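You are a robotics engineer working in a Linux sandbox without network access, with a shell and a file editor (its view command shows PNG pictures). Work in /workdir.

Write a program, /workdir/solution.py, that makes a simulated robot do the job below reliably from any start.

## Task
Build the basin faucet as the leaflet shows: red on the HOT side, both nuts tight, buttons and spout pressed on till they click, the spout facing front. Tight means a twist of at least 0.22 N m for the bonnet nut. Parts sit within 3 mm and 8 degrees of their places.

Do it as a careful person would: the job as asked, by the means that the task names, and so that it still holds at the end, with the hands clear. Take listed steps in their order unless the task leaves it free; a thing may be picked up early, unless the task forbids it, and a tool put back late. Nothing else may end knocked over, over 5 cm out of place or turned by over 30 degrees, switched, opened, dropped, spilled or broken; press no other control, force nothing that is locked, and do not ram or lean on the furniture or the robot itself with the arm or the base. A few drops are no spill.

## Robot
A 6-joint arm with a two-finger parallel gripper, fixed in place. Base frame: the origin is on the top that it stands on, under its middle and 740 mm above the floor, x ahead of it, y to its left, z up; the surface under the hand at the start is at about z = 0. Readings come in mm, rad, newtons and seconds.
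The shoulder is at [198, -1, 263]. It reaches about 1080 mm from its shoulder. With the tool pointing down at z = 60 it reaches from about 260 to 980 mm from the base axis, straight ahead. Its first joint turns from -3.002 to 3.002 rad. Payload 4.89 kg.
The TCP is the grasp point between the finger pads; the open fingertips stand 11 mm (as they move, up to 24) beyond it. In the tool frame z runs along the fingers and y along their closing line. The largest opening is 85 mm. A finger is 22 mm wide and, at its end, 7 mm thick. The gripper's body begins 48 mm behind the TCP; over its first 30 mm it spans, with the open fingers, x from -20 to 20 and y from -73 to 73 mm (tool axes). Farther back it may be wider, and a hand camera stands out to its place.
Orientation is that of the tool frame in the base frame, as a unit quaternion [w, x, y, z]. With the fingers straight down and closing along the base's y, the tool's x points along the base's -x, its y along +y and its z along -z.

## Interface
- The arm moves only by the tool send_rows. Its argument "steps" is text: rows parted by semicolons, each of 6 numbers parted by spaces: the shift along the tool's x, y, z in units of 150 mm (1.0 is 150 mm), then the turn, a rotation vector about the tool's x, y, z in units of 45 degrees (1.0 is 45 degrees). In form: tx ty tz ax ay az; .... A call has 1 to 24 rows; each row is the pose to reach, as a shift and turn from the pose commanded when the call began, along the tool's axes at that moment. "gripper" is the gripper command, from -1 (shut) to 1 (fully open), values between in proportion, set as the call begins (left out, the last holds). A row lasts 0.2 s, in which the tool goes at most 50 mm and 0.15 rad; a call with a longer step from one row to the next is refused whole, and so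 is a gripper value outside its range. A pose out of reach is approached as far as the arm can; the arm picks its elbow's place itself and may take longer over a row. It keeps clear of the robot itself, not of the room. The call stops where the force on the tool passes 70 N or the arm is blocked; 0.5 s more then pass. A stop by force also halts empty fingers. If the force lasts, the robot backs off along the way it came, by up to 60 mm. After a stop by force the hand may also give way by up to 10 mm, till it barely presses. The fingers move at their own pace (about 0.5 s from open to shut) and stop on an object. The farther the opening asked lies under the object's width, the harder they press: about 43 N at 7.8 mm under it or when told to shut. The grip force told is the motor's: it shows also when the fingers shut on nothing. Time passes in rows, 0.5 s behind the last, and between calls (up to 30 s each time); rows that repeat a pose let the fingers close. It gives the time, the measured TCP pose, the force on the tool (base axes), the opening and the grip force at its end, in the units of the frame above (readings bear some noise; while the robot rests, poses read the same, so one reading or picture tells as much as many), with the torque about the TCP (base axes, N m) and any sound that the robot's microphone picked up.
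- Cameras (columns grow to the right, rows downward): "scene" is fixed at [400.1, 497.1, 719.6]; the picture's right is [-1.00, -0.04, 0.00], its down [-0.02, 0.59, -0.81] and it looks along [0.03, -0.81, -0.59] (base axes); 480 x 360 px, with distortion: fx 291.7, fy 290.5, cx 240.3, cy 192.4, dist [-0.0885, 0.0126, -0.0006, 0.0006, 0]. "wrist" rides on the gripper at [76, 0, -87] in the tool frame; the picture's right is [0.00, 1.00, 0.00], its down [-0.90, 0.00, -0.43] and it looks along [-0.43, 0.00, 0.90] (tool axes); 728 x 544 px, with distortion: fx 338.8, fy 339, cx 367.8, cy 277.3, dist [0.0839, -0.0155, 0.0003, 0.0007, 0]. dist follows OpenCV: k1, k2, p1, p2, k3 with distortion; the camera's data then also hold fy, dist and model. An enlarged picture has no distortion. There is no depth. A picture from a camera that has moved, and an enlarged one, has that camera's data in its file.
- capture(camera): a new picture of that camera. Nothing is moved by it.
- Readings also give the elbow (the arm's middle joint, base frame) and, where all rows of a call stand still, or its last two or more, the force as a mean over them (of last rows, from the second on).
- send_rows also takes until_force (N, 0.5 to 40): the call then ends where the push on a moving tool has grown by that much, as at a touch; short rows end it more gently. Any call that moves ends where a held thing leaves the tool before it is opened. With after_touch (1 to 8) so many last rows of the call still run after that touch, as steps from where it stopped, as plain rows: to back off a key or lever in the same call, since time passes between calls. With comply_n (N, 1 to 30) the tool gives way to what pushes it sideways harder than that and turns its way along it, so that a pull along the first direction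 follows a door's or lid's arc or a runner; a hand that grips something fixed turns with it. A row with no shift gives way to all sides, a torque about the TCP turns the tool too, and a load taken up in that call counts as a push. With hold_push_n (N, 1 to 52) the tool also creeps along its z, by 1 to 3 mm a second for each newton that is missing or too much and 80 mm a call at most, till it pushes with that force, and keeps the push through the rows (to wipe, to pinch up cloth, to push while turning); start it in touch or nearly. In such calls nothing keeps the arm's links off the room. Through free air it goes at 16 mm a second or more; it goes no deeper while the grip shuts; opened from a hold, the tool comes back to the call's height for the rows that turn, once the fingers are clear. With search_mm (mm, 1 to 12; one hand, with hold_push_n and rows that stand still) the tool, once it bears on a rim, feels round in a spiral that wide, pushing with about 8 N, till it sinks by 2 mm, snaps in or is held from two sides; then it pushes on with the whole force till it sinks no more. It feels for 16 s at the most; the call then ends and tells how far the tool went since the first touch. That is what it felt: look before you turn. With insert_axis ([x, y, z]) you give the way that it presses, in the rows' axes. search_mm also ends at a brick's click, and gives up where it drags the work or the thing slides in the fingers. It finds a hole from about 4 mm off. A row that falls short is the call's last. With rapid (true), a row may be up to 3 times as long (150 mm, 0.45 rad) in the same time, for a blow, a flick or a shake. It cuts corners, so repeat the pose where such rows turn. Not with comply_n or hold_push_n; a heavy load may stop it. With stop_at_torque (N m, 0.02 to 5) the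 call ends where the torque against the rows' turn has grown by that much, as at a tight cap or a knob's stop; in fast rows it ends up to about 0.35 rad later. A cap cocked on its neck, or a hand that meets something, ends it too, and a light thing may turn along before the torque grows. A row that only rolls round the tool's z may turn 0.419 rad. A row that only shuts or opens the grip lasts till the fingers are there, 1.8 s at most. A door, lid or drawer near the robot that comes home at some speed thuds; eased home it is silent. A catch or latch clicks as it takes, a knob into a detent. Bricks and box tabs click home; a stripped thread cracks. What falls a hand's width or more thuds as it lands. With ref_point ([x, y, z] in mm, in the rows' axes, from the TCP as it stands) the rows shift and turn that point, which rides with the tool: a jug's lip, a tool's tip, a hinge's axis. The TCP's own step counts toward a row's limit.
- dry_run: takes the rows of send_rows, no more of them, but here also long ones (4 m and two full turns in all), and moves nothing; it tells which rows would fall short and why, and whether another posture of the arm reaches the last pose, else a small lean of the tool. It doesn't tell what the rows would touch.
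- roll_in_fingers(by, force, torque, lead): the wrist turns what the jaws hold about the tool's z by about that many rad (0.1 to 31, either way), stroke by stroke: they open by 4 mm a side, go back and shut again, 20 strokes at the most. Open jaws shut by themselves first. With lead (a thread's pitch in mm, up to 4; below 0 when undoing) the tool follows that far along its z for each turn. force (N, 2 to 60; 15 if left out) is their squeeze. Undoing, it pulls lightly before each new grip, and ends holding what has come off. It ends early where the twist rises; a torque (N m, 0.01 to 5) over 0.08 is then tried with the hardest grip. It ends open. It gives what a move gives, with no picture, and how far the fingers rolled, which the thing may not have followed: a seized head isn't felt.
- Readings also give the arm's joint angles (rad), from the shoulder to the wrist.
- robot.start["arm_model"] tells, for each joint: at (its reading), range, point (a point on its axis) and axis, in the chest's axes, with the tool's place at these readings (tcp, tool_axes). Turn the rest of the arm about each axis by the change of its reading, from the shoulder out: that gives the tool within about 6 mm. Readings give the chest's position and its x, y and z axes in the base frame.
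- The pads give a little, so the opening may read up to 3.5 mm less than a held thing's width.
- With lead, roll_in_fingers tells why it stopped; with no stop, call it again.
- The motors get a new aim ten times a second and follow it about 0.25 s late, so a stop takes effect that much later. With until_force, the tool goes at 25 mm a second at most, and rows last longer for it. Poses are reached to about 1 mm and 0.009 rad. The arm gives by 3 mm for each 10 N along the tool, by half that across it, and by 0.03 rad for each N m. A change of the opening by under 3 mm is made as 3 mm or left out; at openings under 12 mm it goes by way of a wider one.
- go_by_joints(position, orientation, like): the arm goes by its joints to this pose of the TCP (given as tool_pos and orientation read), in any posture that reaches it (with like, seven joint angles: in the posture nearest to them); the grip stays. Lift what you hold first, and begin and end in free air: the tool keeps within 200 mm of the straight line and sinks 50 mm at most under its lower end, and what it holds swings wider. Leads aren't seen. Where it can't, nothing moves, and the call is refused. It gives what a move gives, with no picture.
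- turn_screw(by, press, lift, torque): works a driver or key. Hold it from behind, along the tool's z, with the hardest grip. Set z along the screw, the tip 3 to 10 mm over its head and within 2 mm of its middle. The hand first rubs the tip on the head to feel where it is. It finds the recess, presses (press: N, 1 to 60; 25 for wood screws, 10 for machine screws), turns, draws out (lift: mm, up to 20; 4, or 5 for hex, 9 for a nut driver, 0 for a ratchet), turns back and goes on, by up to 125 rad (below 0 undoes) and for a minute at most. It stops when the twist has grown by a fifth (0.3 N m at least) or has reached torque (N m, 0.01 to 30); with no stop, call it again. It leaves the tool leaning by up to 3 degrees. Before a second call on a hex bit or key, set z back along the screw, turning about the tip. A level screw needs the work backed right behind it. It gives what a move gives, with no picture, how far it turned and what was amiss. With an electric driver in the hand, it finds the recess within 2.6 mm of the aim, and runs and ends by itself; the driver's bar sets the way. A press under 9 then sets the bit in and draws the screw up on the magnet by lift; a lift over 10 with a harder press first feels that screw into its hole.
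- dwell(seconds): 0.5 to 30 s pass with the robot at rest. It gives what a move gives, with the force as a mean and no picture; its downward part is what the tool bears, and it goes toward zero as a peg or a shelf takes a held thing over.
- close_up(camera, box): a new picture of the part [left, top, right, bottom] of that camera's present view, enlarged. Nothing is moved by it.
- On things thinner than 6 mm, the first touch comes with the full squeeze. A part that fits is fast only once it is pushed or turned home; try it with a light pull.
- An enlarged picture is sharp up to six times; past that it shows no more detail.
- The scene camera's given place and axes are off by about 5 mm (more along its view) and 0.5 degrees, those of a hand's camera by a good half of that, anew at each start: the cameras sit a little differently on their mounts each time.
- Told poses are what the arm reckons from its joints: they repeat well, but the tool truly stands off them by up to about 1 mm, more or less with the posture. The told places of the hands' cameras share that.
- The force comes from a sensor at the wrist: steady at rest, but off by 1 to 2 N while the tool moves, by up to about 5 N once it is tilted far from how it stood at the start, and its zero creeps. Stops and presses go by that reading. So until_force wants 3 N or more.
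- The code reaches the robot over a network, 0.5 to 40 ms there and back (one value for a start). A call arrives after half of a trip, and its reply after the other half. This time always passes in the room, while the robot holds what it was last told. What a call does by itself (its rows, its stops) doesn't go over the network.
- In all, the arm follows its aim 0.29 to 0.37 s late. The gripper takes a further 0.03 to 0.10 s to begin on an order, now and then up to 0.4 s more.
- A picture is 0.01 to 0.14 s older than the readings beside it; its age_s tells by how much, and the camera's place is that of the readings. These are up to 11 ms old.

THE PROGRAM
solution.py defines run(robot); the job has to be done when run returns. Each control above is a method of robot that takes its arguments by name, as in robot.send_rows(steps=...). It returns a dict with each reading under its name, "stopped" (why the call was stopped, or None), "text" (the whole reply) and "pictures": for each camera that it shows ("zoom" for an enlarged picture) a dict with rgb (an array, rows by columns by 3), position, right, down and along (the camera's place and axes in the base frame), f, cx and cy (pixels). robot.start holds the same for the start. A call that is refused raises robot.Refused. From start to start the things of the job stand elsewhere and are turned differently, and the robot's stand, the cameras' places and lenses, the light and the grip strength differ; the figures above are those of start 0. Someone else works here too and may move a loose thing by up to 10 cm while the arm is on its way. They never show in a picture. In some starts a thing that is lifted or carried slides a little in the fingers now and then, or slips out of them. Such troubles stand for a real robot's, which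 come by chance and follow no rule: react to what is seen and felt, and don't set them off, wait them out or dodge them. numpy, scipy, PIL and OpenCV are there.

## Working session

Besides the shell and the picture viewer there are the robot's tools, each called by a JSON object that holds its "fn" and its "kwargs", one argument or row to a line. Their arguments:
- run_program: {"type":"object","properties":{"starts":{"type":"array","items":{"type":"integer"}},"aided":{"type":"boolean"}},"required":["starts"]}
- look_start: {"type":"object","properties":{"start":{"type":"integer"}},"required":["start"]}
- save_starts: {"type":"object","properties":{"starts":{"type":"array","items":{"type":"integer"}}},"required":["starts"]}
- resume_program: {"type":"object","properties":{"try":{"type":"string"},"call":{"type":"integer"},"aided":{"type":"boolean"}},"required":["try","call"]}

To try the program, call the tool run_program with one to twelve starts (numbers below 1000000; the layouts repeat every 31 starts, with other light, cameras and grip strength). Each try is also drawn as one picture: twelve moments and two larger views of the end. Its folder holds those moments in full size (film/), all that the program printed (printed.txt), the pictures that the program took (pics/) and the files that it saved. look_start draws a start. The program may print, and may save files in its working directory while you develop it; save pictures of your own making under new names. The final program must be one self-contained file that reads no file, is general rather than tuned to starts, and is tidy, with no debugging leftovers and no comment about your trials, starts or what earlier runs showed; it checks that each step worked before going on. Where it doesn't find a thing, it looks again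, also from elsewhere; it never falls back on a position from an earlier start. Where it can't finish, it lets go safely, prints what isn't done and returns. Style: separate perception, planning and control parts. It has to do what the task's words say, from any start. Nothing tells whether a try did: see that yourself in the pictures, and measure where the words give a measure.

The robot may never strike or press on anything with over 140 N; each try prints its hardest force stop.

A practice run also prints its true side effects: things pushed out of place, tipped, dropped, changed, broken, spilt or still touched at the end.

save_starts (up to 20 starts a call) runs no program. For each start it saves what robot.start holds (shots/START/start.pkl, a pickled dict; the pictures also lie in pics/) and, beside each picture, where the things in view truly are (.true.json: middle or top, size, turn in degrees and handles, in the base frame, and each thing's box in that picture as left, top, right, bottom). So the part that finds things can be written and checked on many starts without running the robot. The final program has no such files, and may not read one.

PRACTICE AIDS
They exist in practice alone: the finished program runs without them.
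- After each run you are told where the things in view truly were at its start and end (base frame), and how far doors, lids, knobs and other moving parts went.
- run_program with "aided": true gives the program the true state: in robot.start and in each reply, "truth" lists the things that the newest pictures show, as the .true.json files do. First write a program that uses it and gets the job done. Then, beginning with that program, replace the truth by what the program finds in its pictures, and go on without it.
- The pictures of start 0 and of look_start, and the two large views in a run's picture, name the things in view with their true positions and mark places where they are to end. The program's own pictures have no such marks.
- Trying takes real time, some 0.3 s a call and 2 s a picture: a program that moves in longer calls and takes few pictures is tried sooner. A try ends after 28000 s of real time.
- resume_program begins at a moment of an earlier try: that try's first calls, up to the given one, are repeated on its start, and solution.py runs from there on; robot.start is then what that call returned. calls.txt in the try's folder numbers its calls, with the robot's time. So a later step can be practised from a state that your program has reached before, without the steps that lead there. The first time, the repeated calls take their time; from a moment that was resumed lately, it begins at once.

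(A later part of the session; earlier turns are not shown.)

```bash
cd /workdir; sed -n 520,580p src/80_skills.py; cat src/90_run.py; cat src/70_arm.py; cat dev/e37.py | head -40
```

```text
        elif seat.kind == "handle" and self.is_askew(part):
            self.square_up(part)
            part = self.inspect(seat)
        if not self.is_home(part, seat) or self.is_askew(part):
            raise Setback(f"the {seat.kind} isn't home")
        if seat.kind in SNAP_FITS and not self.arm.heard(*CLICKS):
            raise Setback(f"the {seat.kind} didn't click")

    def build_in(self, seat):
        """Does one step of the leaflet. After a setback it goes on from what it then finds."""
        self.arm.sounds.clear()
        self.failed_grasps, self.searches, self.been_to_seat = 0, 0, False
        for attempt in range(ATTEMPTS):
            try:
                if attempt:
                    self.recover()
                there = self.inspect(seat, 30) if self.been_to_seat and self.grasp is None else None
                if not self.is_down(there, seat) and (there is None or seat.kind != "seal"):
                    self.put_on(seat, there)
                self.make_fast(seat)
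                self.bench.fitted.append(Part(seat.kind, seat.poses(self.bench.body)[0]))
                return
            except (*SETBACKS, self.arm.robot.Refused) as setback:
                print(f"{seat.name}: {setback}")
            if self.searches >= MOST_SEARCHES:
                break
        raise Setback(f"the {seat.name} couldn't be built in")

    def recover(self):
        """Gets the hand clear after a setback, and finds out whether it still holds its part."""
        arm = self.arm
        if arm.opening < 1.5 or "left the tool" in (arm.stopped or ""):
            self.grasp = None
        arm.line(self.kinematics.within_reach(shifted(arm.aim, 40 * Z)), 10)
        if self.grasp is not None:
            self.check_load()

    def check_handles(self):
        """Squares up any handle that the later work has turned."""
        for seat in LEAFLET_STEPS:
            part = self.inspect(seat) if seat.kind == "handle" else None
            if self.is_askew(part):
                self.square_up(part)

    def let_go(self):
        """Sets down what the hand still holds and takes the hand clear of the work."""
        self.recover()
        placing = self.grasp and self.planner().on_table(self.grasp, self.held().middle)
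        if placing:
            self.travel(self.grasp.tool_for(shifted(placing.pose, 30 * Z)))
            self.set_down(placing)
        self.rise_clear()


# =====================================================================================================================
# The job
# =====================================================================================================================


def run(robot):
    worker, to_do = Worker(robot), list(LEAFLET_STEPS)
    try:
        worker.find_bench()
        worker.survey()
        while to_do:
            worker.build_in(to_do[0])
            to_do.pop(0)
        worker.check_handles()
    except (*SETBACKS, robot.Refused) as trouble:
        print(f"Giving up: {trouble}.")
    try:
        worker.let_go()
    except (*SETBACKS, robot.Refused) as trouble:
        print(f"The hand couldn't be taken clear: {trouble}.")
    print("Not done: " + ", ".join(seat.name for seat in to_do) + "." if to_do else "The faucet is built.")
# =====================================================================================================================
# Control: the arm, the gripper and the hand camera
# =====================================================================================================================

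AIM_STEP, AIM_TURN = 1.0, 0.009
GIVE = np.array([0.15, 0.15, 0.3])  # mm for each N, along the tool's axes
USUAL_TABLE_COLOUR = np.array([-0.13, -0.26, 4.9])


class Arm:
    """Moves the tool and keeps the latest readings. Rows count from the commanded pose, which the arm follows in
    steps of a millimetre and half a degree, so that pose is tracked beside the measured one."""

    def __init__(self, robot):
        self.robot = robot
        self.kinematics = Kinematics(robot.start)
        self.offset, self.sounds = np.zeros(3), []
        self.note(robot.start)
        self.aim = self.pose

    def note(self, reply):
        w, x, y, z = reply["orientation"]
        self.pose = rigid(reply["tool_pos"] + self.offset, Rotation.from_quat([x, y, z, w]).as_rotvec())
        self.opening, self.stopped = reply["width"], reply["stopped"]
        self.force, self.moment = np.array(reply["wrist_force"]), np.array(reply["moment"])
        self.listen(reply)

    def listen(self, reply):
        """Notes the sounds. The pop of a part that is pulled off cancels its click."""
        heard = [line for line in reply["text"].splitlines() if line.startswith("heard")]
        self.sounds = [] if any("pop" in line for line in heard) else self.sounds + heard

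    def heard(self, *words):
        return any(word in sound for word in words for sound in self.sounds)

    def adopt_offset(self, offset):
        self.offset, self.pose, self.aim = offset, shifted(self.pose, offset), shifted(self.aim, offset)

    def as_text(self, poses):
        rows, turn = [], np.zeros(3)
        for step in (inverse(self.aim) @ pose for pose in poses):
            turn = min((turn_of(step) + laps * 2 * np.pi * unit(turn_of(step)) for laps in (0, -1, 1)),
                       key=lambda option: np.linalg.norm(option - turn))
            rows.append(" ".join(f"{value:.6f}" for value in (*step[:3, 3] / 150, *turn / (np.pi / 4))))
        return "; ".join(rows)

    def rows(self, poses, opening=None, **options):
        """One call through these poses."""
        if opening is not None:
            options["gripper"] = float(np.clip(2 * opening / MOST_OPENING - 1, -1, 1))
        reply = self.robot.send_rows(steps=self.as_text(poses), **options)
        self.note(reply)
        if "on the row's line" in reply["text"]:
            self.aim = min(paced([self.aim, *poses], 0.2, 0.002), key=lambda pose: separation(pose, self.pose))
        elif self.stopped:
            self.aim = self.pose
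        elif "hold_push_n" in options:
            self.aim = self.pose @ rigid(-GIVE * (self.force @ self.pose[:3, :3]))
        else:
            self.aim = poses[-1]
        if np.linalg.norm(self.force) < 4:
            self.stopped = self.stopped or ("fell short" if separation(self.aim, self.pose) > 8 else None)
            self.correct_aim()

    def correct_aim(self):
        shift, turn = self.pose[:3, 3] - self.aim[:3, 3], turn_of(self.pose @ inverse(self.aim))
        shift -= np.clip(shift, -0.7 * AIM_STEP, 0.7 * AIM_STEP)
        turn -= np.clip(turn, -0.7 * AIM_TURN, 0.7 * AIM_TURN)
        self.aim = rigid(self.aim[:3, 3] + shift, turn) @ shifted(self.aim, -self.aim[:3, 3])

    def follow(self, poses, opening=None, **options):
        """Goes through the poses and comes to rest; tells whether nothing stopped it."""
        poses = [*poses, poses[-1]]
        for first in range(0, len(poses), 24):
            self.rows(poses[first:first + 24], opening, **options)
            if self.stopped:
                return False
        return True

    def line(self, end, step=35.0, **options):
        return self.follow(paced([self.aim, end], step, 0.12), **options)

    def shift(self, by, step=35.0, **options):
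        return self.line(shifted(self.aim, by), step, **options)

    def swing(self, point, angle, **options):
        """Turns the tool clockwise round the vertical through a point."""
        straight = self.aim[2, 2] < -0.9995
        axis = self.aim if straight else frame(X, -Z, point)
        angles = np.linspace(0, angle, 1 + max(1, int(np.ceil(abs(angle) / (0.35 if straight else 0.14)))))[1:]
        return self.follow([axis @ rigid(turn=step * Z) @ inverse(axis) @ self.aim for step in angles], **options)

    def push(self, poses, force, **options):
        """Goes through the poses while pushing straight down."""
        self.rows(poses, hold_push_n=force, insert_axis=[float(share) for share in -self.aim[2, :3]], **options)

    def twist_about(self, point):
        """The torque on the tool about the vertical through a point."""
        return float(self.moment[2] + np.cross(self.pose[:3, 3] - point, self.force)[2] / 1000)

    def grip(self, opening):
        self.rows([self.aim], opening)
        return self.opening

    def pinch(self, opening):
        """Closes on something soft to about this opening, which the fingers only hit from near by and not every time.
        If they keep missing it, a little less will do."""
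        asked = opening
        for attempt in range(16):
            self.grip(opening + (6, 4.5, 7.5)[attempt % 3])
            miss = self.grip(asked) - opening
            if -0.7 - 0.2 * max(0, attempt - 5) < miss < 0.7:
                break
            asked -= 0.4 * np.clip(miss, -1.5, 1.5)
        return self.opening

    def can_follow(self, poses):
        chosen = np.unique(np.linspace(0, len(poses) - 1, 24).round().astype(int))
        return not self.robot.dry_run(steps=self.as_text([poses[index] for index in chosen])).get("would fall short")


class Camera:
    """Takes pictures with the hand camera, corrected for the way it truly sits on its mount."""

    def __init__(self, robot, arm):
        self.robot, self.arm, self.mount = robot, arm, np.eye(4)
        self.scene, self.lens = (View.of(robot.start["pictures"][name]) for name in ("scene", "wrist"))
        self.scene.learn_table_colour(USUAL_TABLE_COLOUR)
        self.table_colour = self.scene.table_colour
        self.on_tool = inverse(arm.pose) @ self.lens.pose

    def _view(self, reply, name):
        self.arm.listen(reply)
        view = View.of(reply["pictures"][name])
        view.pose = view.pose @ self.mount
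        view.learn_table_colour(self.table_colour)
        return view

    def wide(self):
        view = self._view(self.robot.capture(camera="wrist"), "wrist")
        self.table_colour = view.table_colour
        self.mask_fingers(view, 2)
        return view

    def zoom(self, point, radius):
        """A close view of so many mm round a point."""
        lens = replace(self.lens, pose=self.arm.pose @ self.on_tool)
        size = np.array(lens.rgb.shape[1::-1])
        half = np.minimum(max(1.1 * radius * lens.scale_at(point), 45) * size / size[1], size / 2)
        middle = np.clip(lens.project(point), half, size - half)
        box = [float(edge) for edge in (*(middle - half), *(middle + half))]
        view = self._view(self.robot.close_up(camera="wrist", box=box), "zoom")
        self.mask_fingers(view, 0.5)
        return view

    def mask_fingers(self, view, margin):
        for box in hand_boxes(round(self.arm.opening))[:FINGER_BOXES]:
            view.cover(carry(self.arm.pose, box_corners(box)), margin)


def sub(path, old, new):
    s=open(path).read(); assert s.count(old)==1,(path,old,s.count(old)); open(path,'w').write(s.replace(old,new))
P='src/80_skills.py'
sub(P,'''        middle, sideways, idle = arm.aim, arm.aim[:3, 1], arm.force
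        for side in (-1, 1):
            self.go_straight(shifted(middle, 5.5 * side * sideways))
            if side * (idle - arm.force) @ sideways < 1.8:
                self.grasp.can_fit = False
''','''        middle, sideways, idle = arm.aim, arm.aim[:3, 1], arm.force
        for way in (-sideways, sideways):
            for reach in (5.5, 7.5, 9.5):
                self.go_straight(shifted(middle, reach * way))
                if (idle - arm.force) @ way > 1.8:
                    break
            else:
                self.grasp.can_fit = False
''')
sub(P,'''            bench.forget(part)
            return None
        part.pose = seen.pose''','''            bench.forget(part)
            bench.passed_over.append(part)
            return None
        part.pose = seen.pose''')
sub('src/70_arm.py','''        """Closes on something soft to about this opening, which the fingers only hit from near by."""
        asked = opening
        for _ in range(8):
            self.grip(opening + 6)
            miss = self.grip(asked) - opening
            if abs(miss) < 0.7:
                break
            asked -= 0.7 * np.clip(miss, -1.5, 1.5)
''','''        """Closes on something soft to about this opening, which the fingers only hit from near by and not every time.
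        If they keep missing it, a little less will do."""
        asked = opening
        for attempt in range(16):
            self.grip(opening + (6, 4.5, 7.5)[attempt % 3])
            miss = self.grip(asked) - opening
            if -0.7 - 0.2 * max(0, attempt - 5) < miss < 0.7:
                break
            asked -= 0.4 * np.clip(miss, -1.5, 1.5)
```

```bash
cd /workdir; cat src/55_planning.py
```

```text
# =====================================================================================================================
# Planning: keeping clear of things
# =====================================================================================================================

FINGER_ROOM, HAND_ROOM, LINK_ROOM, LINK_RADIUS = 8.0, 20.0, 40.0, 62.0
SAG = 22.0  # room for a load that slides down in the fingers
CARRY_HEIGHT = 60.0  # above the low parts, wherever they may have been moved to
TOO_CROWDED = 50.0


class Space:
    """Tells how near the hand, its load and the arm's last links come to the obstacles and the table."""

    def __init__(self, points, kinematics):
        self.points, self.kinematics = points, kinematics
        self.tree, self.nearby = KDTree(points), {}

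    def points_near(self, point):
        cell = tuple((point / 40).round() * 40)
        if cell not in self.nearby:
            self.nearby[cell] = self.points[np.linalg.norm(self.points - cell, axis=1) < 230]
        return self.nearby[cell]

    def room(self, tool, opening, load=None):
        """For each piece, its distance from the nearest thing as a share of the distance that it should keep."""
        boxes = hand_boxes(opening)
        wanted = np.where(np.arange(len(boxes)) < FINGER_BOXES, FINGER_ROOM, HAND_ROOM)
        if load is not None:
            hull = np.vstack([load.hull, load.hull - SAG * tool[2, :3]])
            boxes, wanted = np.concatenate([boxes, [[hull.min(0), hull.max(0)]]]), np.r_[wanted, FINGER_ROOM]
        x, y, z = carry(inverse(tool), self.points_near(carry(tool, -30 * Z))).T.copy()
        apart = []
        for (low, high), far in zip(boxes, 1.5 * wanted):
            near = np.flatnonzero((z > low[2] - far) & (z < high[2] + far) & (y > low[1] - far) & (y < high[1] + far))
            local = np.array([x[near], y[near], z[near]])
            outside = np.maximum(low[:, None] - local, local - high[:, None])
            distances = np.linalg.norm(np.maximum(outside, 0), axis=0) + np.minimum(outside.max(0), 0)
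            apart.append(distances.min(initial=far))
        lowest = tool[2, 3] + (boxes * tool[2, :3]).min(1).sum(1)
        corners = self.kinematics.links(tool)[0]
        along = np.linspace(corners[1:-1], corners[2:], 6).reshape(-1, 3)
        arm = min(self.tree.query(along, distance_upper_bound=130)[0].min(), along[:, 2].min()) - LINK_RADIUS
        return np.r_[np.minimum(apart, lowest) / wanted, arm / LINK_ROOM]

    def crowding(self, tools, opening):
        """A cost that is nil in the open and TOO_CROWDED or more where the hand touches or the arm can't reach."""
        if not all(self.kinematics.reaches(tool) for tool in tools):
            return np.inf
        room = np.min([self.room(tool, opening) for tool in tools], 0)
        return float((np.clip(1 - room, 0, None) ** 2).sum() + TOO_CROWDED * (room.min() < 0.1))

    def hidden(self, part, eye):
        """The share of a part that other things hide from the eye."""
        points = part.hull[::max(1, len(part.hull) // 40)]
        off_sight = np.linalg.norm(np.cross(self.points - eye, unit(part.middle - eye)), axis=1)
        others = self.points[off_sight < part.shape.radius + 5]
        along = (others - eye) @ unit(points - eye).T
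        aside = ((others - eye) ** 2).sum(1)[:, None] - along ** 2
        before = (along > 0) & (along < np.linalg.norm(points - eye, axis=1) - 8)
        return float(((aside < 3.5 ** 2) & before).any(0).mean())

    def route(self, start, end, opening, load=None):
        """Poses from start to end: up, across at the lowest height that keeps well clear, and down."""
        kinematics, options = self.kinematics, []
        if gap(start, end) < 12 and np.linalg.norm(turn_of(inverse(start) @ end)) < 0.12:
            return paced([start, end], 35, 0.12)
        for height in max(start[2, 3], end[2, 3]) + np.arange(0, 351, 25):
            first, last = (kinematics.within_reach(shifted(pose, (height - pose[2, 3]) * Z)) for pose in (start, end))
            across = [first] + kinematics.sweep(first, last, 20, 0.15)
            room = min(self.room(tool, opening, load).min() for tool in across)
            options.append((room - height / 1e3, [start] + across + [end]))
            if room > 1.2:
                break
        start, *across, end = max(options, key=lambda option: option[0])[1]
        if load is not None:
            across = self.kept_low(across, opening, load)
        legs = [start, across[0]], across, [across[-1], end]
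        return [pose for leg in legs for pose in paced(leg, 40 if load is None else 30, 0.13)]

    def kept_low(self, tools, opening, load):
        """A level way, lowered wherever that is clear, so that the load isn't carried higher than it has to be."""
        def deepest(tool):
            def clear(dip):
                lowered = shifted(tool, -dip * Z)
                return self.kinematics.reaches(lowered) and self.room(lowered, opening, load).min() > 1.2

            most = carry(tool, load.hull)[:, 2].min() - CARRY_HEIGHT
            return max(takewhile(clear, np.linspace(0, max(most, 0), 8)), default=0)

        dips, places = [*map(deepest, tools[:-1]), 0], [tool[:2, 3] for tool in tools]
        return [shifted(tool, -dip * Z) for tool, dip in zip(tools, (dips + 1.5 * cdist(places, places)).min(1))]


# =====================================================================================================================
# Planning: where the parts belong and how they are taken and set down
# =====================================================================================================================

TILTS = np.radians([0, 12, 24, 36, 45, 54, 72, 90, 108, 126, 135, 144, 162, 180])
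FITTING_TILTS = TILTS[:3]
TILT_COST = 8.0
DRAG = 32.0  # how far the fingertips draw a hemmed-in part
EASY_REACH = 900.0
STEEP = 0.55  # the least downward share of the tool's axis
# The leans in which parts are set down, the best first. A handle that is let go of on its edge tips onto its foot.
RESTING_LEANS = {"spout": (np.pi / 2, 0), "rod": (np.pi / 2, 0), "handle": (0, 1.15, 1.33, np.pi)}


@dataclass(frozen=True)
class Seat:
    """A part's place in the body's frame and how it gets there."""
    name: str
    kind: str
    at: tuple
    spins: tuple = ANY_SPIN  # the turns that it may have there
    hover: float = 145.0  # the height that it is lowered from
    mouth: float = 5.0  # how far above its rest it catches when it misses the way in
    rest: float = 0.0  # how far above its place the fingers let go of it

    def poses(self, body, rise=0.0):
        return [body @ rigid(self.at + rise * Z, spin * Z) for spin in self.spins]

    def stances(self, body):
        """The ways in which the part may stand there."""
        spins = np.radians(np.arange(0, 90, 6)) if self.spins is QUARTERS else [0.0]
        return [self.poses(body)[0] @ rigid(turn=spin * Z) for spin in spins]


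def on_both_sides(kind, height, **details):
    sides = (("HOT", kind.format("red"), BOSS_X["red"]), ("COLD", kind.format("blue"), BOSS_X["blue"]))
    return [Seat(f"{name} on the {side} side", name, (x, 0, height), **details) for side, name, x in sides]


LEAFLET_STEPS = (
    *on_both_sides("{} cartridge", 38, hover=98, mouth=26),
    *on_both_sides("nut", 57, rest=THREAD_LENGTH),
    *on_both_sides("cover", 50),
    *on_both_sides("handle", 84, spins=QUARTERS, mouth=28),
    *on_both_sides("{} button", 102, rest=1.5),
    Seat("spout seal", "seal", (*SPIGOT_AT, 50), rest=17),
    Seat("spout", "spout", (*SPIGOT_AT, 59), spins=(FRONT,), mouth=19),
    Seat("lift rod", "rod", (*GUIDE_AT, 28), mouth=27),
)


@dataclass(frozen=True)
class Band:
    """Where the pads can take a part: the spot between them, the width there, and how far the tips reach past it."""
    spot: tuple
    width: float
    depth: float
    spins: tuple = ANY_SPIN
    drawback: float = 0.0
    most_tilt: float = np.pi / 2  # from the part's axis, either way up


CARTRIDGE_BANDS = (Band((0, 0, 38), 17, 7), Band((0, 0, 62), 8, 9, drawback=3), Band((0, 0, 15), 18, 6, drawback=3))
BANDS = {
    "red cartridge": CARTRIDGE_BANDS,
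    "blue cartridge": CARTRIDGE_BANDS,
    "nut": (Band((0, 0, 7), 36, 5),),
    "cover": (Band((0, 0, 13), 45, 9),),
    "handle": (Band((0, 0, 9.5), 37, 6.5, tuple(np.add(QUARTERS, np.pi / 4)), most_tilt=0.25),
               Band((0, 0, 9.5), 57, 6.5, QUARTERS, 3)),
    "red button": (Band((0, 0, 7), 18, 4),),
    "blue button": (Band((0, 0, 7), 18, 4),),
    "seal": (Band((0, 0, 5), 25, 2.8),),
    "spout": (Band((3, 0, 100), 16, 6.5, (0.0,)), Band((3, 0, 100), 16, 6.5, (np.pi,), 2),
              *(Band((0, 0, z), 16, 6, drawback=4) for z in (54, 66, 80))),
    "rod": (Band((0, 0, 109), 13, 14), *(Band((0, 0, z), 4, 5, drawback=4) for z in (80, 55))),
}


@dataclass
class Grasp:
    """A part as it sits in the tool's frame, its width there, whether it can be fitted from this grasp, the opening
    with which the hand comes for it, and the opening that the fingers closed to."""
    load: Part
    width: float
    cost: float
    can_fit: bool
    opening: float = MOST_OPENING
    closed_to: float = 0.0

    def tool_for(self, pose):
        return pose @ inverse(self.load.pose)


@dataclass
class Placing:
    """Where a held part is to go, and the opening that lets go of it there."""
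    pose: np.ndarray
    cost: float
    opening: float
    on_seat: bool = True


def width_between_pads(load, tip):
    x, y, z = load.hull.T
    return 2 * np.abs(y[(np.abs(x) < 11) & (np.abs(y) < 40) & (z < tip) & (z > tip - 37)]).max(initial=0)


def grasps_of(part, tilt):
    """The grasps that lean so far from the part's axis, with level fingertips that stay above the ground."""
    ground = part.hull[:, 2].min()
    for band in (band for band in BANDS[part.kind] if min(tilt, np.pi - tilt) <= band.most_tilt):
        tip = fingertip(band.width)
        for spin, lean, aside in product(band.spins, {tilt, -tilt}, (0, 6, -6) if tilt else (0,)):
            pose = rigid(band.spot, spin * Z) @ rigid(turn=lean * Y) @ UPSIDE_DOWN
            rise_x, rise_y, rise_z, height = (part.pose @ pose)[2]
            if rise_z < -STEEP and abs(rise_y) < 0.2:
                spare = height - ground - 1.8 + aside * rise_x - 11 * abs(rise_x) - (band.width / 2 + 7) * abs(rise_y)
                depth = min(band.depth, spare / -rise_z)
                load = Part(part.kind, inverse(pose @ rigid((aside, 0, depth - tip))))
                if depth > 1 and abs(width_between_pads(load, tip) - band.width) < 2.5:
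                    cost = band.drawback + TILT_COST * tilt + 2 * (1 - depth / band.depth) + abs(aside) / 12
                    can_fit = part.kind in RACKED or tilt in FITTING_TILTS and not band.drawback
                    yield Grasp(load, band.width, cost, can_fit)


def leaning_hands(reach, half_width=0.0, tilts=FITTING_TILTS):
    """The tool's poses, straight down and leaning, each with its cost. At the origin is a point so far along the tool,
    and in a leaning hand so far towards its lower side."""
    return [(2 * TILT_COST * tilt, rigid(turn=lean * Y) @ UPSIDE_DOWN @ rigid((np.sign(lean) * half_width, 0, -reach)))
            for tilt in tilts for lean in {tilt, -tilt}]


def standoff(tool, part):
    """The tool drawn back along its axis till the fingertips are well clear of the part and of any overhang."""
    room = 25 + 1.3 * depth_under_plate(part)
    return tool @ rigid((0, 0, min(0.0, carry(inverse(tool), part.hull)[:, 2].min() - fingertip(10) - room)))


class Planner:
    """Chooses grasps and places among the things on the bench."""

    def __init__(self, bench, kinematics, tool, without=None):
        self.bench, self.kinematics, self.roll = bench, kinematics, kinematics.roll(tool)
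        self.space = Space(bench.obstacles(without), kinematics)

    def awkwardness(self, tool, opening):
        return self.space.crowding([tool], opening) + 0.1 * abs(self.kinematics.roll(tool) - self.roll)

    def access(self, tool, part, width):
        """The cost of bringing the open hand round a part or away from it, and the best opening for that."""
        outer = standoff(tool, part)
        way = [blend(tool, outer, share) for share in (0, 0.33, 0.67, 1)]
        own, options = Space(part.hull, self.kinematics), []
        for margin in (9, 6, 4, 2.5):
            opening = width + 2 * margin
            if all(own.room(pose, opening).min() > 0.1 for pose in way):
                options.append((self.space.crowding(way, opening) + 2 * (1 - margin / 9) ** 2, opening))
        cost, opening = min(options, default=(np.inf, 0))
        if cost < TOO_CROWDED:
            lift = self.above(outer) + ([] if depth_under_plate(part) else self.above(tool))
            cost += self.space.crowding(lift, opening)
        return cost, opening

    def above(self, tool):
        return [self.kinematics.within_reach(shifted(tool, height * Z)) for height in (30, 60, 100, 150)]

    def best_of(self, grasp, targets):
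        tools = [(grasp.tool_for(target), target) for target in targets]
        options = [(self.awkwardness(tool, grasp.width), tool, target) for tool, target in tools if tool[2, 2] < -STEEP]
        placings = []
        for cost, tool, target in sorted(options, key=lambda option: option[0])[:6]:
            if cost < TOO_CROWDED:
                more, opening = self.access(tool, Part(grasp.load.kind, target), grasp.width)
                placings.append(Placing(target, cost + more, opening))
        return min((placing for placing in placings if placing.cost < TOO_CROWDED), key=by_cost, default=None)

    def free_spot(self, near):
        """An open place on the table, if possible near by, which the hand reaches with ease."""
        spots = carry(self.bench.body, lattice(np.arange(-400, 401, 40), np.arange(-240, 161, 40), [0]))
        free = np.minimum(cdist(spots[:, :2], self.space.points[::3, :2]).min(1), 130)
        out = np.linalg.norm((spots - self.kinematics.shoulder)[:, :2], axis=1)
        spare = np.array([min(self.kinematics.spare(self.kinematics.pose(spot + 60 * Z, -Z, 0))) for spot in spots])
        unhandy = np.maximum(np.abs(out - 540) - 110, 0) + 2 * np.maximum(110 - spare, 0)
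        return spots[np.argmax(4 * free - np.linalg.norm(spots - near, axis=1) - 5 * unhandy)]

    def on_table(self, grasp, near):
        """Where a held part can be set down to be taken anew, as nearly upright as the grasp allows. It isn't laid
        with its top towards the robot, since the hand couldn't come for it from there."""
        spot, load = self.free_spot(near), grasp.load
        outward = unit((spot - self.kinematics.shoulder) * [1, 1, 0])
        tips = carry(inverse(load.pose), np.vstack([box_corners(box) for box in hand_boxes(grasp.width)[:2]]))
        closing = unit(load.pose[1, :3] * [1, 1, 0])
        for lean in RESTING_LEANS.get(load.kind, (0, np.pi / 2, np.pi)):
            targets = []
            for way in {lean, -lean}:
                pose = rigid(turn=way * closing)
                lift = max(-carry(pose, load.shape.hull)[:, 2].min(), 1.8 - carry(pose, tips)[:, 2].min())
                targets += [rigid(spot + lift * Z, spin * Z) @ pose for spin in ANY_SPIN]
            placing = self.best_of(grasp, [target for target in targets if target[:3, 2] @ outward > -0.2])
            if placing is not None:
                return replace(placing, cost=placing.cost + 10 + 10 * lean, on_seat=False)
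        return None

    def placing(self, grasp, seat, near):
        """Where a held part goes next: onto its seat if the grasp allows, else onto the table."""
        on_seat = self.best_of(grasp, seat.poses(self.bench.body, seat.rest)) if grasp.can_fit else None
        return on_seat or self.on_table(grasp, near)

    def viewpoints(self, part, clearance):
        """Poses from which the hand camera sees a part from different sides, with the tool so high over its top."""
        point, height = part.middle, part.hull[:, 2].max() + clearance - part.middle[2]
        options = []
        for roll in (self.roll, *np.arange(-2.8, 2.81, 0.4)):
            tool = self.kinematics.within_reach(self.kinematics.pose(point + height * Z, -Z, roll))
            eye = carry(tool, CAMERA_AT)
            aslant = angle_between(point - eye, carry(tool, 70 * Z) - eye)
            unclear = self.space.hidden(part, eye) + max(0, aslant - 0.4)
            options.append((self.awkwardness(tool, 60) + 5 * unclear, tool))
        chosen = []
        for cost, tool in sorted(options, key=lambda option: option[0]):
            new_side = all(angle_between(tool[:3, 0], other[:3, 0]) > 0.9 for other in chosen)
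            if not chosen or cost < TOO_CROWDED and new_side:
                chosen.append(tool)
        return chosen

    def fingertips_at(self, point, opening, tilts=FITTING_TILTS):
        """The poses from which the lowest part of the fingertips can push down on a point, the handiest first."""
        tools = [(cost, rigid(point, spin * Z) @ hand)
                 for cost, hand in leaning_hands(fingertip(opening), 10.5, tilts) for spin in ANY_SPIN]
        options = [(cost + self.awkwardness(tool, opening), tool) for cost, tool in tools
                   if self.kinematics.reaches(shifted(tool, -15 * Z))]
        if not options:
            raise Setback("the place is out of reach")
        return [tool for _, tool in sorted(options, key=lambda option: option[0])]

    def drag(self, part):
        """A pose with the shut fingertips on top of a part, and a level way from there that leads into the open. A
        ring on its edge would only roll to and fro, so it is drawn sideways, which tips it over."""
        points, hull, shoulder = self.space.points, part.hull, self.kinematics.shoulder
        others = KDTree(points[points[:, 2] < 200, :2])

        def freedom(way):
            too_far = max(0.0, np.linalg.norm((part.middle + DRAG * way - shoulder)[:2]) - EASY_REACH)
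            return sum(others.query((hull + reach * way)[:, :2])[0].min() for reach in (5, 15, 30, 45)) - too_far

        top = hull[hull[:, 2] > hull[:, 2].max() - 1].mean(0)
        tools = self.fingertips_at(top, 0, TILTS[:6])[:30]
        headings = heading(part.pose[:3, 2]) + np.array([0, np.pi]) if part.is_ring_on_edge else ANY_SPIN
        for way, tool in product(sorted(map(level, headings), key=freedom, reverse=True)[:8], tools):
            stroke = [shifted(tool, reach * way) for reach in np.linspace(-3, DRAG - 3, 3)]
            if (self.space.crowding(stroke, 0) < TOO_CROWDED
                    and all(self.space.crowding(self.above(end), 0) < TOO_CROWDED for end in stroke[::2])):
                return stroke[0], way
        raise Setback(f"there is no room to get at the {part.kind}")

    def ways_to_take(self, part, tilt):
        options = [replace(grasp, cost=grasp.cost + self.awkwardness(grasp.tool_for(part.pose), grasp.width + 8))
                   for grasp in grasps_of(part, tilt)]
        usable = []
        for grasp in sorted((grasp for grasp in options if grasp.cost < 2 * TOO_CROWDED), key=by_cost)[:10]:
            tool = grasp.tool_for(part.pose)
            cost, opening = self.access(tool, part, grasp.width)
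            cost += 3 * self.space.hidden(part, carry(standoff(tool, part), CAMERA_AT))
            if cost < TOO_CROWDED:
                usable.append(replace(grasp, cost=grasp.cost + cost, opening=opening))
        return sorted(usable, key=by_cost)

    def grasps(self, part, seat):
        """The grasps by which a part can be brought to its seat, or else to the table; the best first."""
        plans = []
        for tilt in TILTS:
            if any(plan.cost < TILT_COST * tilt + 5 for plan in plans):
                break
            for grasp in self.ways_to_take(part, tilt)[:3]:
                placing = self.placing(grasp, seat, part.middle)
                if placing is not None:
                    plans.append(replace(grasp, cost=grasp.cost + placing.cost))
        return sorted(plans, key=by_cost)

    def stroke(self, point, reach, opening):
        """The pose from which the hand can swing farthest and most freely clockwise round the vertical through a
        point that lies so far along it, and the angle of that swing."""
        angles, options = np.linspace(0, 2 * np.pi, 63, endpoint=False), []
        for cost, hand in leaning_hands(reach):
            tools = [rigid(point, -angle * Z) @ hand for angle in angles]
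            crowding = [self.space.crowding([shifted(tool, -THREAD_LENGTH * Z)], opening) for tool in tools]
            costs = cost + np.tile(crowding, 2)
            options += [(costs[first:first + steps + 1].max() - 4 * angles[steps], tools[first], angles[steps])
                        for steps in range(5, 26) for first in range(len(angles))]
        cost, tool, angle = min(options, key=lambda option: option[0])
        if cost > TOO_CROWDED / 2:
            raise Setback("there is no room to swing the hand")
        return tool, angle


def by_cost(option):
    return option.cost
```

```bash
cd /workdir; cat src/00_head.py src/40_parts.py
```

```text
"""Builds the basin faucet as its leaflet shows. Lengths are in mm, angles in rad, forces in N."""
from dataclasses import dataclass, replace
from functools import cache, cached_property, partial
from itertools import product, takewhile

import cv2
import numpy as np
from scipy.optimize import minimize
from scipy.spatial import KDTree
from scipy.spatial.distance import cdist
from scipy.spatial.transform import Rotation


class Setback(Exception):
    """A step didn't go as planned."""


SETBACKS = (Setback, ValueError, cv2.error)  # the last two come from fits to pictures that show too little


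# =====================================================================================================================
# Geometry: poses are 4 x 4 matrices
# =====================================================================================================================

X, Y, Z = np.eye(3)
ANY_SPIN = tuple(np.radians(np.arange(0, 360, 15)))
QUARTERS = tuple(np.radians([0, 90, 180, 270]))


def rigid(shift=(0, 0, 0), turn=(0, 0, 0)):
    """The pose made of a shift and a rotation vector."""
    pose = np.eye(4)
    pose[:3, :3] = cv2.Rodrigues(np.array(turn, float))[0]
    pose[:3, 3] = shift
    return pose


UPSIDE_DOWN = rigid(turn=np.pi * Y)


def frame(x_axis, z_axis, origin=(0, 0, 0)):
    """The pose with this z axis and an x axis as near as can be to the given one."""
    z = unit(z_axis)
    y = unit(np.cross(z, x_axis))
    pose = np.eye(4)
    pose[:3] = np.column_stack([np.cross(y, z), y, z, origin])
    return pose


def inverse(pose):
    back = np.eye(4)
    back[:3, :3] = pose[:3, :3].T
    back[:3, 3] = -pose[:3, :3].T @ pose[:3, 3]
    return back


def carry(pose, points):
    return np.asarray(points, float) @ pose[:3, :3].T + pose[:3, 3]


def shifted(pose, shift):
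    """The pose moved along the axes of its parent frame."""
    moved = pose.copy()
    moved[:3, 3] += shift
    return moved


def turn_of(pose):
    return Rotation.from_matrix(pose[:3, :3]).as_rotvec()


def blend(start, end, share):
    """The pose at this share of the straight way from start to end."""
    step = inverse(start) @ end
    return start @ rigid(share * step[:3, 3], share * turn_of(step))


def unit(vectors):
    vectors = np.asarray(vectors, float)
    return vectors / np.maximum(np.linalg.norm(vectors, axis=-1, keepdims=True), 1e-9)


def heading(vector):
    return np.arctan2(vector[1], vector[0])


def level(angle):
    return np.array([np.cos(angle), np.sin(angle), 0.0])


def wrap(angle, period=2 * np.pi):
    return (angle + period / 2) % period - period / 2


def angle_between(first, second):
    return float(np.arccos(np.clip(unit(first) @ unit(second), -1, 1)))


def swung(start, end):
    """How far a pose has turned clockwise round the vertical, going by its level y axis."""
    return wrap(heading(start[:3, 1]) - heading(end[:3, 1]))


def gap(first, second):
    """Level distance between the origins of two poses."""
    return float(np.linalg.norm(first[:2, 3] - second[:2, 3]))


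def separation(first, second):
    """How far two poses are apart, with a turn counted as its sweep at 100 mm."""
    step = inverse(first) @ second
    return float(np.linalg.norm(step[:3, 3]) + 100 * np.linalg.norm(cv2.Rodrigues(step[:3, :3])[0]))


def lattice(xs, ys, zs):
    return np.stack(np.meshgrid(xs, ys, zs, indexing="ij"), -1).reshape(-1, 3).astype(float)


def ramp(values, low, high):
    """0 at low, 1 at high, straight in between."""
    return np.clip((values - low) / (high - low), 0, 1)


# =====================================================================================================================
# Perception: finding the parts
# =====================================================================================================================

SIGNATURES = {"red": ("red cartridge", "red button"), "blue": ("blue cartridge", "blue button"),
              "white": ("cover", "handle"), "brass": ("nut",), "rubber": ("seal",)}
REVERSIBLE = ("nut", "cover", "handle", "red button", "blue button")
SURE_SCORE, LEAST_SCORE = 0.6, 0.35


@dataclass(eq=False)
class Part:
    kind: str
    pose: np.ndarray
    score: float = 1.0

    @property
    def shape(self):
        return SHAPES[self.kind]

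    @property
    def is_lying_chrome(self):
        return self.kind in CORES and self.lean > 0.9

    @property
    def is_ring_on_edge(self):
        return self.kind == "seal" and 1.1 < self.lean < 2.0

    @property
    def least_clear_score(self):
        """What a close fit has to reach. Mirror images in the faucet's plate come near to chrome and to rubber."""
        return 0.55 if self.is_lying_chrome else 0.45 if self.kind == "seal" else 0.25

    @property
    def lies_flat(self):
        return self.kind in REVERSIBLE and not 0.3 < self.lean < 2.8

    def both_ways(self):
        """Itself and, if its ends are easily mistaken for each other, itself turned end for end."""
        turned = Part(self.kind, self.pose @ rigid(self.shape.top * Z) @ UPSIDE_DOWN)
        return [self, turned] if self.kind in REVERSIBLE else [self]

    @property
    def look(self):
        """The shape that pictures show of it."""
        return CORES[self.kind] if self.is_lying_chrome else self.shape

    @property
    def middle(self):
        return carry(self.pose, self.shape.middle)

    @property
    def hull(self):
        return carry(self.pose, self.shape.hull)

    @property
    def lean(self):
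        return angle_between(self.pose[:3, 2], Z)


@cache
def resting_poses(kind, upright):
    """The poses in which a part can rest at the origin of a level surface: standing, or else in any other way."""
    turns = np.radians(np.arange(0, 90, 10)) if kind == "handle" else [0.0]
    if upright:
        return [rigid(turn=angle * Z) for angle in turns]
    poses = []
    for lean in np.radians(TOPPLED_LEANS[kind]):
        pose = rigid(turn=lean * X)
        pose = shifted(pose, -carry(pose, SHAPES[kind].skin[0])[:, 2].min() * Z)
        poses += [rigid(turn=angle * Z) @ pose for angle in (ANY_SPIN if lean < 3 and kind not in RACKED else turns)]
    return poses


def spots_of(view, material):
    """Pixels in the middle of small patches of a material."""
    patch = cv2.GaussianBlur(view.materials[material] * (1 - view.materials["table"]) * view.clear, (0, 0), 1.0)
    mask = cv2.morphologyEx((patch > 0.35).astype(np.uint8), cv2.MORPH_CLOSE, np.ones((5, 5), np.uint8))
    count, labels, stats, middles = cv2.connectedComponentsWithStats(mask)
    spots = []
    for label in range(1, count):
        scale = view.scale_at(view.on_level(middles[label], 10)[0])
        length = stats[label, 2:4].max() / scale
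        if stats[label, cv2.CC_STAT_AREA] > max(12, 30 * scale ** 2) and length < 140:
            pixels = np.argwhere(labels == label)[:, ::-1].astype(np.float32)
            pieces = int(np.ceil(length / 70))
            spots += list(cv2.kmeans(pixels, pieces, None, (cv2.TERM_CRITERIA_MAX_ITER, 10, 0), 1,
                                     cv2.KMEANS_PP_CENTERS)[2])
    return spots


def best_part(view, pixel, kinds, floor):
    """The part on a surface of this height that explains the picture best round this pixel."""
    point = view.on_level(pixel, floor + 15)[0]
    window = view.window(point, 78, np.clip(1.4 * view.scale_at(point), 1.2, 2.0))
    found = []
    for upright in (True, False):
        for kind in kinds:
            shape, rough = SHAPES[kind], []
            for pose in resting_poses(kind, upright):
                middle = carry(pose, shape.middle)
                start = shifted(pose, view.on_level(pixel, floor + middle[2])[0] - middle)
                rough.append(slide(window, shape, start, 16, floor == 0))
            for _, pose in sorted(rough, key=lambda fit: -fit[0])[:2]:
                pose = refine([window], shape, pose, (2, 2, 0.01, 1e-4, 1e-4, 0.1), 2.5)[1]
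                score = slide(window, shape, pose, 0.5, floor == 0)[0]
                found.append(Part(kind, pose, score if upright else 0.9 * score))
        if any(part.score > SURE_SCORE for part in found):
            break
    return max(found, key=by_score)


def by_score(part):
    return part.score


def distinct(parts):
    """Drops the parts that would lie inside a likelier one."""
    kept = []
    for part in sorted(parts, key=by_score, reverse=True):
        if all(np.linalg.norm((part.middle - other.middle)[:2]) > 17 for other in kept):
            kept.append(part)
    return kept


def parts_in(view, kinds, inside, floor=0.0):
    """The parts of these kinds that a view shows on a level surface, at places which pass this test."""
    found = []
    for material, signed in SIGNATURES.items():
        wanted = [kind for kind in signed if kind in kinds]
        for pixel in spots_of(view, material) if wanted else ():
            if inside(view.on_level(pixel, floor + 10)[0]) and not any(covers(view, part, pixel) for part in found):
                found.append(best_part(view, pixel, wanted, floor))
    return distinct([part for part in found if part.score > LEAST_SCORE])


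def streak(kind, pose, eye):
    """Points within the bright core of a lying spout or rod as seen from the eye, and points just off the part."""
    radii = SPINES[kind][:, 3:]
    points = carry(pose, SPINES[kind][:, :3]) + 0.35 * radii * Z
    along = unit(np.gradient(points, axis=0))
    aside = unit(np.cross(along, eye - points))
    ends = [points[[0, -1]] + beyond * along[[0, -1]] * [[-1], [1]] for beyond in (5, 6, 7)]
    return (np.vstack([points + share * radii * aside for share in (-0.45, 0.45)]),
            np.vstack([points + side * (radii + 1.5) * aside for side in (-1, 1)] + ends))


def lying_chrome(view, kind, middle, radius, floor=0):
    """The likeliest place of the spout or the rod, lying about level at this height round a place."""
    overhead, height, found = Overhead([view], middle, radius, 1.5), floor + 10, []
    allowed = (overhead.layer("white", height) > 0.7) & ~overhead.near("white", height, 14, 0.7)
    for pose in resting_poses(kind, False):
        pose = shifted(pose, -carry(pose, (0, 0, 108)) * [1, 1, 0])
        inside, outside = (points * [1, 1, 0] + height * Z for points in streak(kind, pose, 1e4 * Z))
        pattern = (("white", inside), ("-white", outside))
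        for score, place in overhead.find(pattern, np.radians(np.arange(0, 360, 2.5)), allowed):
            found.append(Part(kind, shifted(place @ pose, floor * Z), score ** 2))
    return max(found, key=by_score, default=None)


def trace_core(views, part, spreads):
    """A lying spout or rod, shifted and turned by about these spreads to where it runs along its bright core."""
    windows, pivot = [view.window(part.middle, part.shape.radius + 30, 1.5) for view in views], rigid(part.middle)

    def moved(change):
        return pivot @ rigid(*(change * spreads).reshape(2, 3)) @ inverse(pivot) @ part.pose

    def agreement(change, brights):
        shares = []
        for window, bright in zip(windows, brights):
            inside, outside = (sample(bright, window.project(points[None])).mean()
                               for points in streak(part.kind, moved(change), window.eye))
            shares.append(inside * (1 - outside))
        return np.mean(shares)

    change = np.zeros(6)
    for blur in (7, 3, 1):
        brights = [cv2.GaussianBlur(0.4 + (window.materials["white"] - 0.4) * window.clear, (0, 0), blur)
                   for window in windows]
        change = minimize(lambda trial: 0.003 * trial @ trial - agreement(trial, brights), change, method="Nelder-Mead",
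                          options={"initial_simplex": change + 0.1 * blur * np.vstack([np.zeros(6), np.eye(6)]),
                                   "xatol": 0.02, "fatol": 1e-3}).x
    return Part(part.kind, moved(change), float(agreement(change, brights)))


def covers(view, part, pixel):
    hull = cv2.convexHull(view.project(carry(part.pose, part.shape.skin[0][::5])).astype(np.float32))
    return part.score > 0.45 and cv2.pointPolygonTest(hull, tuple(map(float, pixel)), True) > -2


def has_gone(view, part):
    """Whether the view shows bare table where the part was."""
    points = carry(part.pose, part.look.face(carry(inverse(part.pose), view.eye))[0])
    points = points[view.shows(points)]
    return len(points) > 60 and sample(view.materials["table"], view.project(points[None])).mean() > 0.75


def turned_spout(views, pose, lean=0.0):
    """The spout that stands at a place and leans so far towards its nozzle, turned about as the views show it."""
    windows = [view.window(carry(pose, 90 * Z), 130, 1.2) for view in views]
    return max((pose @ rigid(turn=angle * Z) @ rigid(turn=lean * Y) for angle in np.radians(np.arange(0, 360, 6))),
               key=lambda turned: sum(slide(window, SHAPES["spout"], turned, 3)[0] for window in windows))


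def part_on_rack(views, kind, rack):
    """The spout or the rod at its place on the rack, turned and leaning as the views show it."""
    shape, pose = SHAPES[kind], rack @ rigid(RACKED[kind])
    views = [view for view in views if view.shows(carry(pose, shape.hull)).mean() > 0.3]
    if kind == "spout":
        pose = turned_spout(views, pose, 0.04)
    score = 0.0
    for reach in (5, 2) if views else ():
        score, pose = refine(views, shape, pose, (2, 2, 0.3, 0.05, 0.05, 0.1 if kind == "spout" else 1e-4), reach, pose)
    return Part(kind, pose, score)


def spin_spread(part):
    """How freely a fit may turn a part about the vertical; a round one that stands shows no such turn."""
    return 0.1 if part.kind in ("handle", "spout") or 0.5 < part.lean < 2.6 else 1e-4


def pinpoint(view, part):
    """The part as a close view shows it, shifted on its level from where it is expected."""
    if part.is_lying_chrome:
        return trace_core([view], part, np.array([4, 4, 0, 0, 0, 0.04]))
    rough = slide(view.window(part.middle, part.shape.radius + 12, 2.5), part.shape, part.pose, 5)[1]
    score, pose = refine([view], part.shape, rough, (2, 2, 0.01, 1e-4, 1e-4, spin_spread(part) / 3))
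    return Part(part.kind, pose, score)


def fit_freely(views, part):
    """The part as close views from several sides show it, however it leans. If it was taken to stand straight, a
    lean has to fit clearly better."""
    if part.is_lying_chrome:
        level_fit, free_fit = (trace_core(views, part, np.array([8, 8, 10 * free, 0.2 * free, 0.2 * free, 0.1]))
                               for free in (0, 1))
        return free_fit if free_fit.score > level_fit.score + 0.04 else level_fit
    fits = []
    for lean, reaches in product((0.08, 1e-4) if part.lean < 0.01 else (0.08,), ((2,), (5, 2), (9, 5, 2))):
        pose = part.pose
        for reach in reaches:
            score, pose = refine(views, part.shape, pose, (3, 3, 2, lean, lean, spin_spread(part)), reach)
        fits.append((score - lean, Part(part.kind, pose, score)))
    return max(fits, key=lambda fit: fit[0])[1]


def fit_propped(views, part):
    """The part as close views from several sides show it, if it may be propped up in any way near its place."""
    shape, options = part.shape, []
    windows = [view.window(part.middle, shape.radius + 30, 1.2) for view in views]
    for lean, spin in product(np.radians(np.arange(15, 166, 25)), ANY_SPIN):
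        pose = rigid(part.middle, spin * Z) @ rigid(turn=lean * Y) @ rigid(-shape.middle)
        scores, poses = zip(*(slide(window, shape, pose, 25) for window in windows))
        rays = unit([carry(slid, shape.middle) - view.eye for slid, view in zip(poses, views)])
        across = np.eye(3) - rays[:, :, None] * rays[:, None]
        middle = np.linalg.solve(across.sum(0), sum(matrix @ view.eye for matrix, view in zip(across, views)))
        options.append(Part(part.kind, shifted(pose, middle - part.middle), sum(scores)))
    fits = [fit_freely(views, option) for option in sorted(options, key=by_score)[-3:]]
    return max((fit for fit in fits if -3 < fit.hull[:, 2].min() < 90), key=by_score, default=part)


def fit_in_hand(view, part, tool):
    """A held part as a close view shows it, if it has only settled between the pads."""
    shape = part.look
    spreads = (1.5, 0.7, 0.05, 0.003, 0.02 if shape.radius > 33 else 0.004, spin_spread(part) / 10)
    fits = [refine([view], shape, shifted(part.pose, aside * tool[:3, 0]), spreads, 1.2, tool @ rigid(15 * Z))
            for aside in (0, -1.5, 1.5)]
    score, pose = max(fits, key=lambda fit: fit[0])
    window = view.window(part.middle, shape.radius + 10, 2.5)
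    return Part(part.kind, pose, np.sqrt(score * slide(window, shape, pose, 1)[0]))


def fit_slipped(view, part, tool):
    """A held part as a close view shows it, if it may have slid down or, less likely, swung between the pads."""
    pads, shape = tool @ rigid(15 * Z), part.look
    window = view.window(part.middle, shape.radius + 35, 2.5)

    def rated(score, pose):
        return Part(part.kind, pose, score * (1 - 0.6 * angle_between(pose[:3, 2], part.pose[:3, 2])))

    swings = np.linspace(-0.48, 0.48, 9) * (0.4 if part.kind in RACKED else 1)
    swung = [pads @ rigid(turn=swing * Y) @ inverse(pads) @ part.pose for swing in swings]
    rough = [rated(*slide(window, shape, shifted(pose, -sink * Z), 3))
             for pose in swung for sink in np.arange(-3, min(shape.radius, SAG + 3), 3)]
    fits = []
    for guess in sorted(rough, key=by_score)[-5:]:
        score, pose = refine([view], shape, guess.pose, (1.0, 0.7, 1.5, 0.005, 0.06, spin_spread(part) / 10), 1.5, pads)
        fits.append(rated(np.sqrt(score * slide(window, shape, pose, 1)[0]), pose))
    return max(fits, key=by_score)


def way_up(view, part):
    """A part that lies flat, as a close view shows it. It is upside down unless it clearly looks more like standing;
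    a handle is so if its upper face shows the countersink of its bore."""
    standing, overturned = (pinpoint(view, way) for way in sorted(part.both_ways(), key=lambda way: way.lean))
    if part.kind != "handle":
        return standing if standing.score > overturned.score + 0.12 else overturned
    rings = [[carry(overturned.pose, radius * level(angle)) for angle in np.arange(0, 6.2, 0.2)]
             for radius in (5.1, 7.5)]
    inner, outer = np.log(sample(view.smooth, view.project(rings)).sum(2) + 1)
    return overturned if np.median(np.abs(inner - outer)) > 0.055 else standing


def part_on_axis(views, kind, poses, most_rise):
    """A part that stands at one of these poses or up to so far above it, as the two best of these views show it."""
    shape = SHAPES[kind]
    if kind == "spout":
        rough = turned_spout(views, poses[0])
        poses = [rough @ rigid(turn=angle * Z) for angle in np.radians([0, -2.5, 2.5, -5, 5])]
    middle = carry(poses[0], shape.middle + most_rise / 2 * Z)
    windows = [view.window(middle, shape.radius + most_rise / 2 + 6, 3.0) for view in views]
    poses = [shifted(pose, rise * Z) for pose in poses for rise in np.arange(0, most_rise + 1, 2)]
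    likelihoods = np.array([[slide(window, shape, pose, 1)[0] for window in windows] for pose in poses])
    best = np.sort(likelihoods)[:, -2:].mean(1).argmax()
    chosen, pose = np.argsort(likelihoods[best])[-2:], poses[best]
    lean = 0.03 if kind == "spout" else 0.005
    spreads = (0.5, 0.5, 2, lean, lean, spin_spread(Part(kind, pose)))
    score, pose = refine([views[index] for index in chosen], shape, pose, spreads, 1.5, pose)
    return Part(kind, pose, np.sqrt(likelihoods[best, chosen].mean() * score))


def rod_in_guide(views, pose, most_rise):
    """The rod that leans in its guide at this pose or up to so far above it, going by where its knob is seen."""
    middle, aside, votes = carry(pose, KNOB.middle), np.arange(-10, 10.1, 0.5), []
    places = (middle + lattice(aside, aside, np.arange(-1, most_rise, 0.5))).reshape(len(aside), -1, 3)
    for view in views:
        window = view.window(middle, 48, 3.0)
        scores = likeness(window, KNOB, pose, 100, False).astype(np.float32)
        votes.append(sample(scores, window.project(places) - window.project(middle) + 100).ravel())
    votes = np.sort(votes, 0)[-max(2, len(views) - 1):].mean(0)
    knob = places.reshape(-1, 3)[votes.argmax()]
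    axis = unit(knob - carry(pose, 14 * Z))
    return Part("rod", frame(X, axis, knob - KNOB.middle[2] * axis), float(votes.max()))
```

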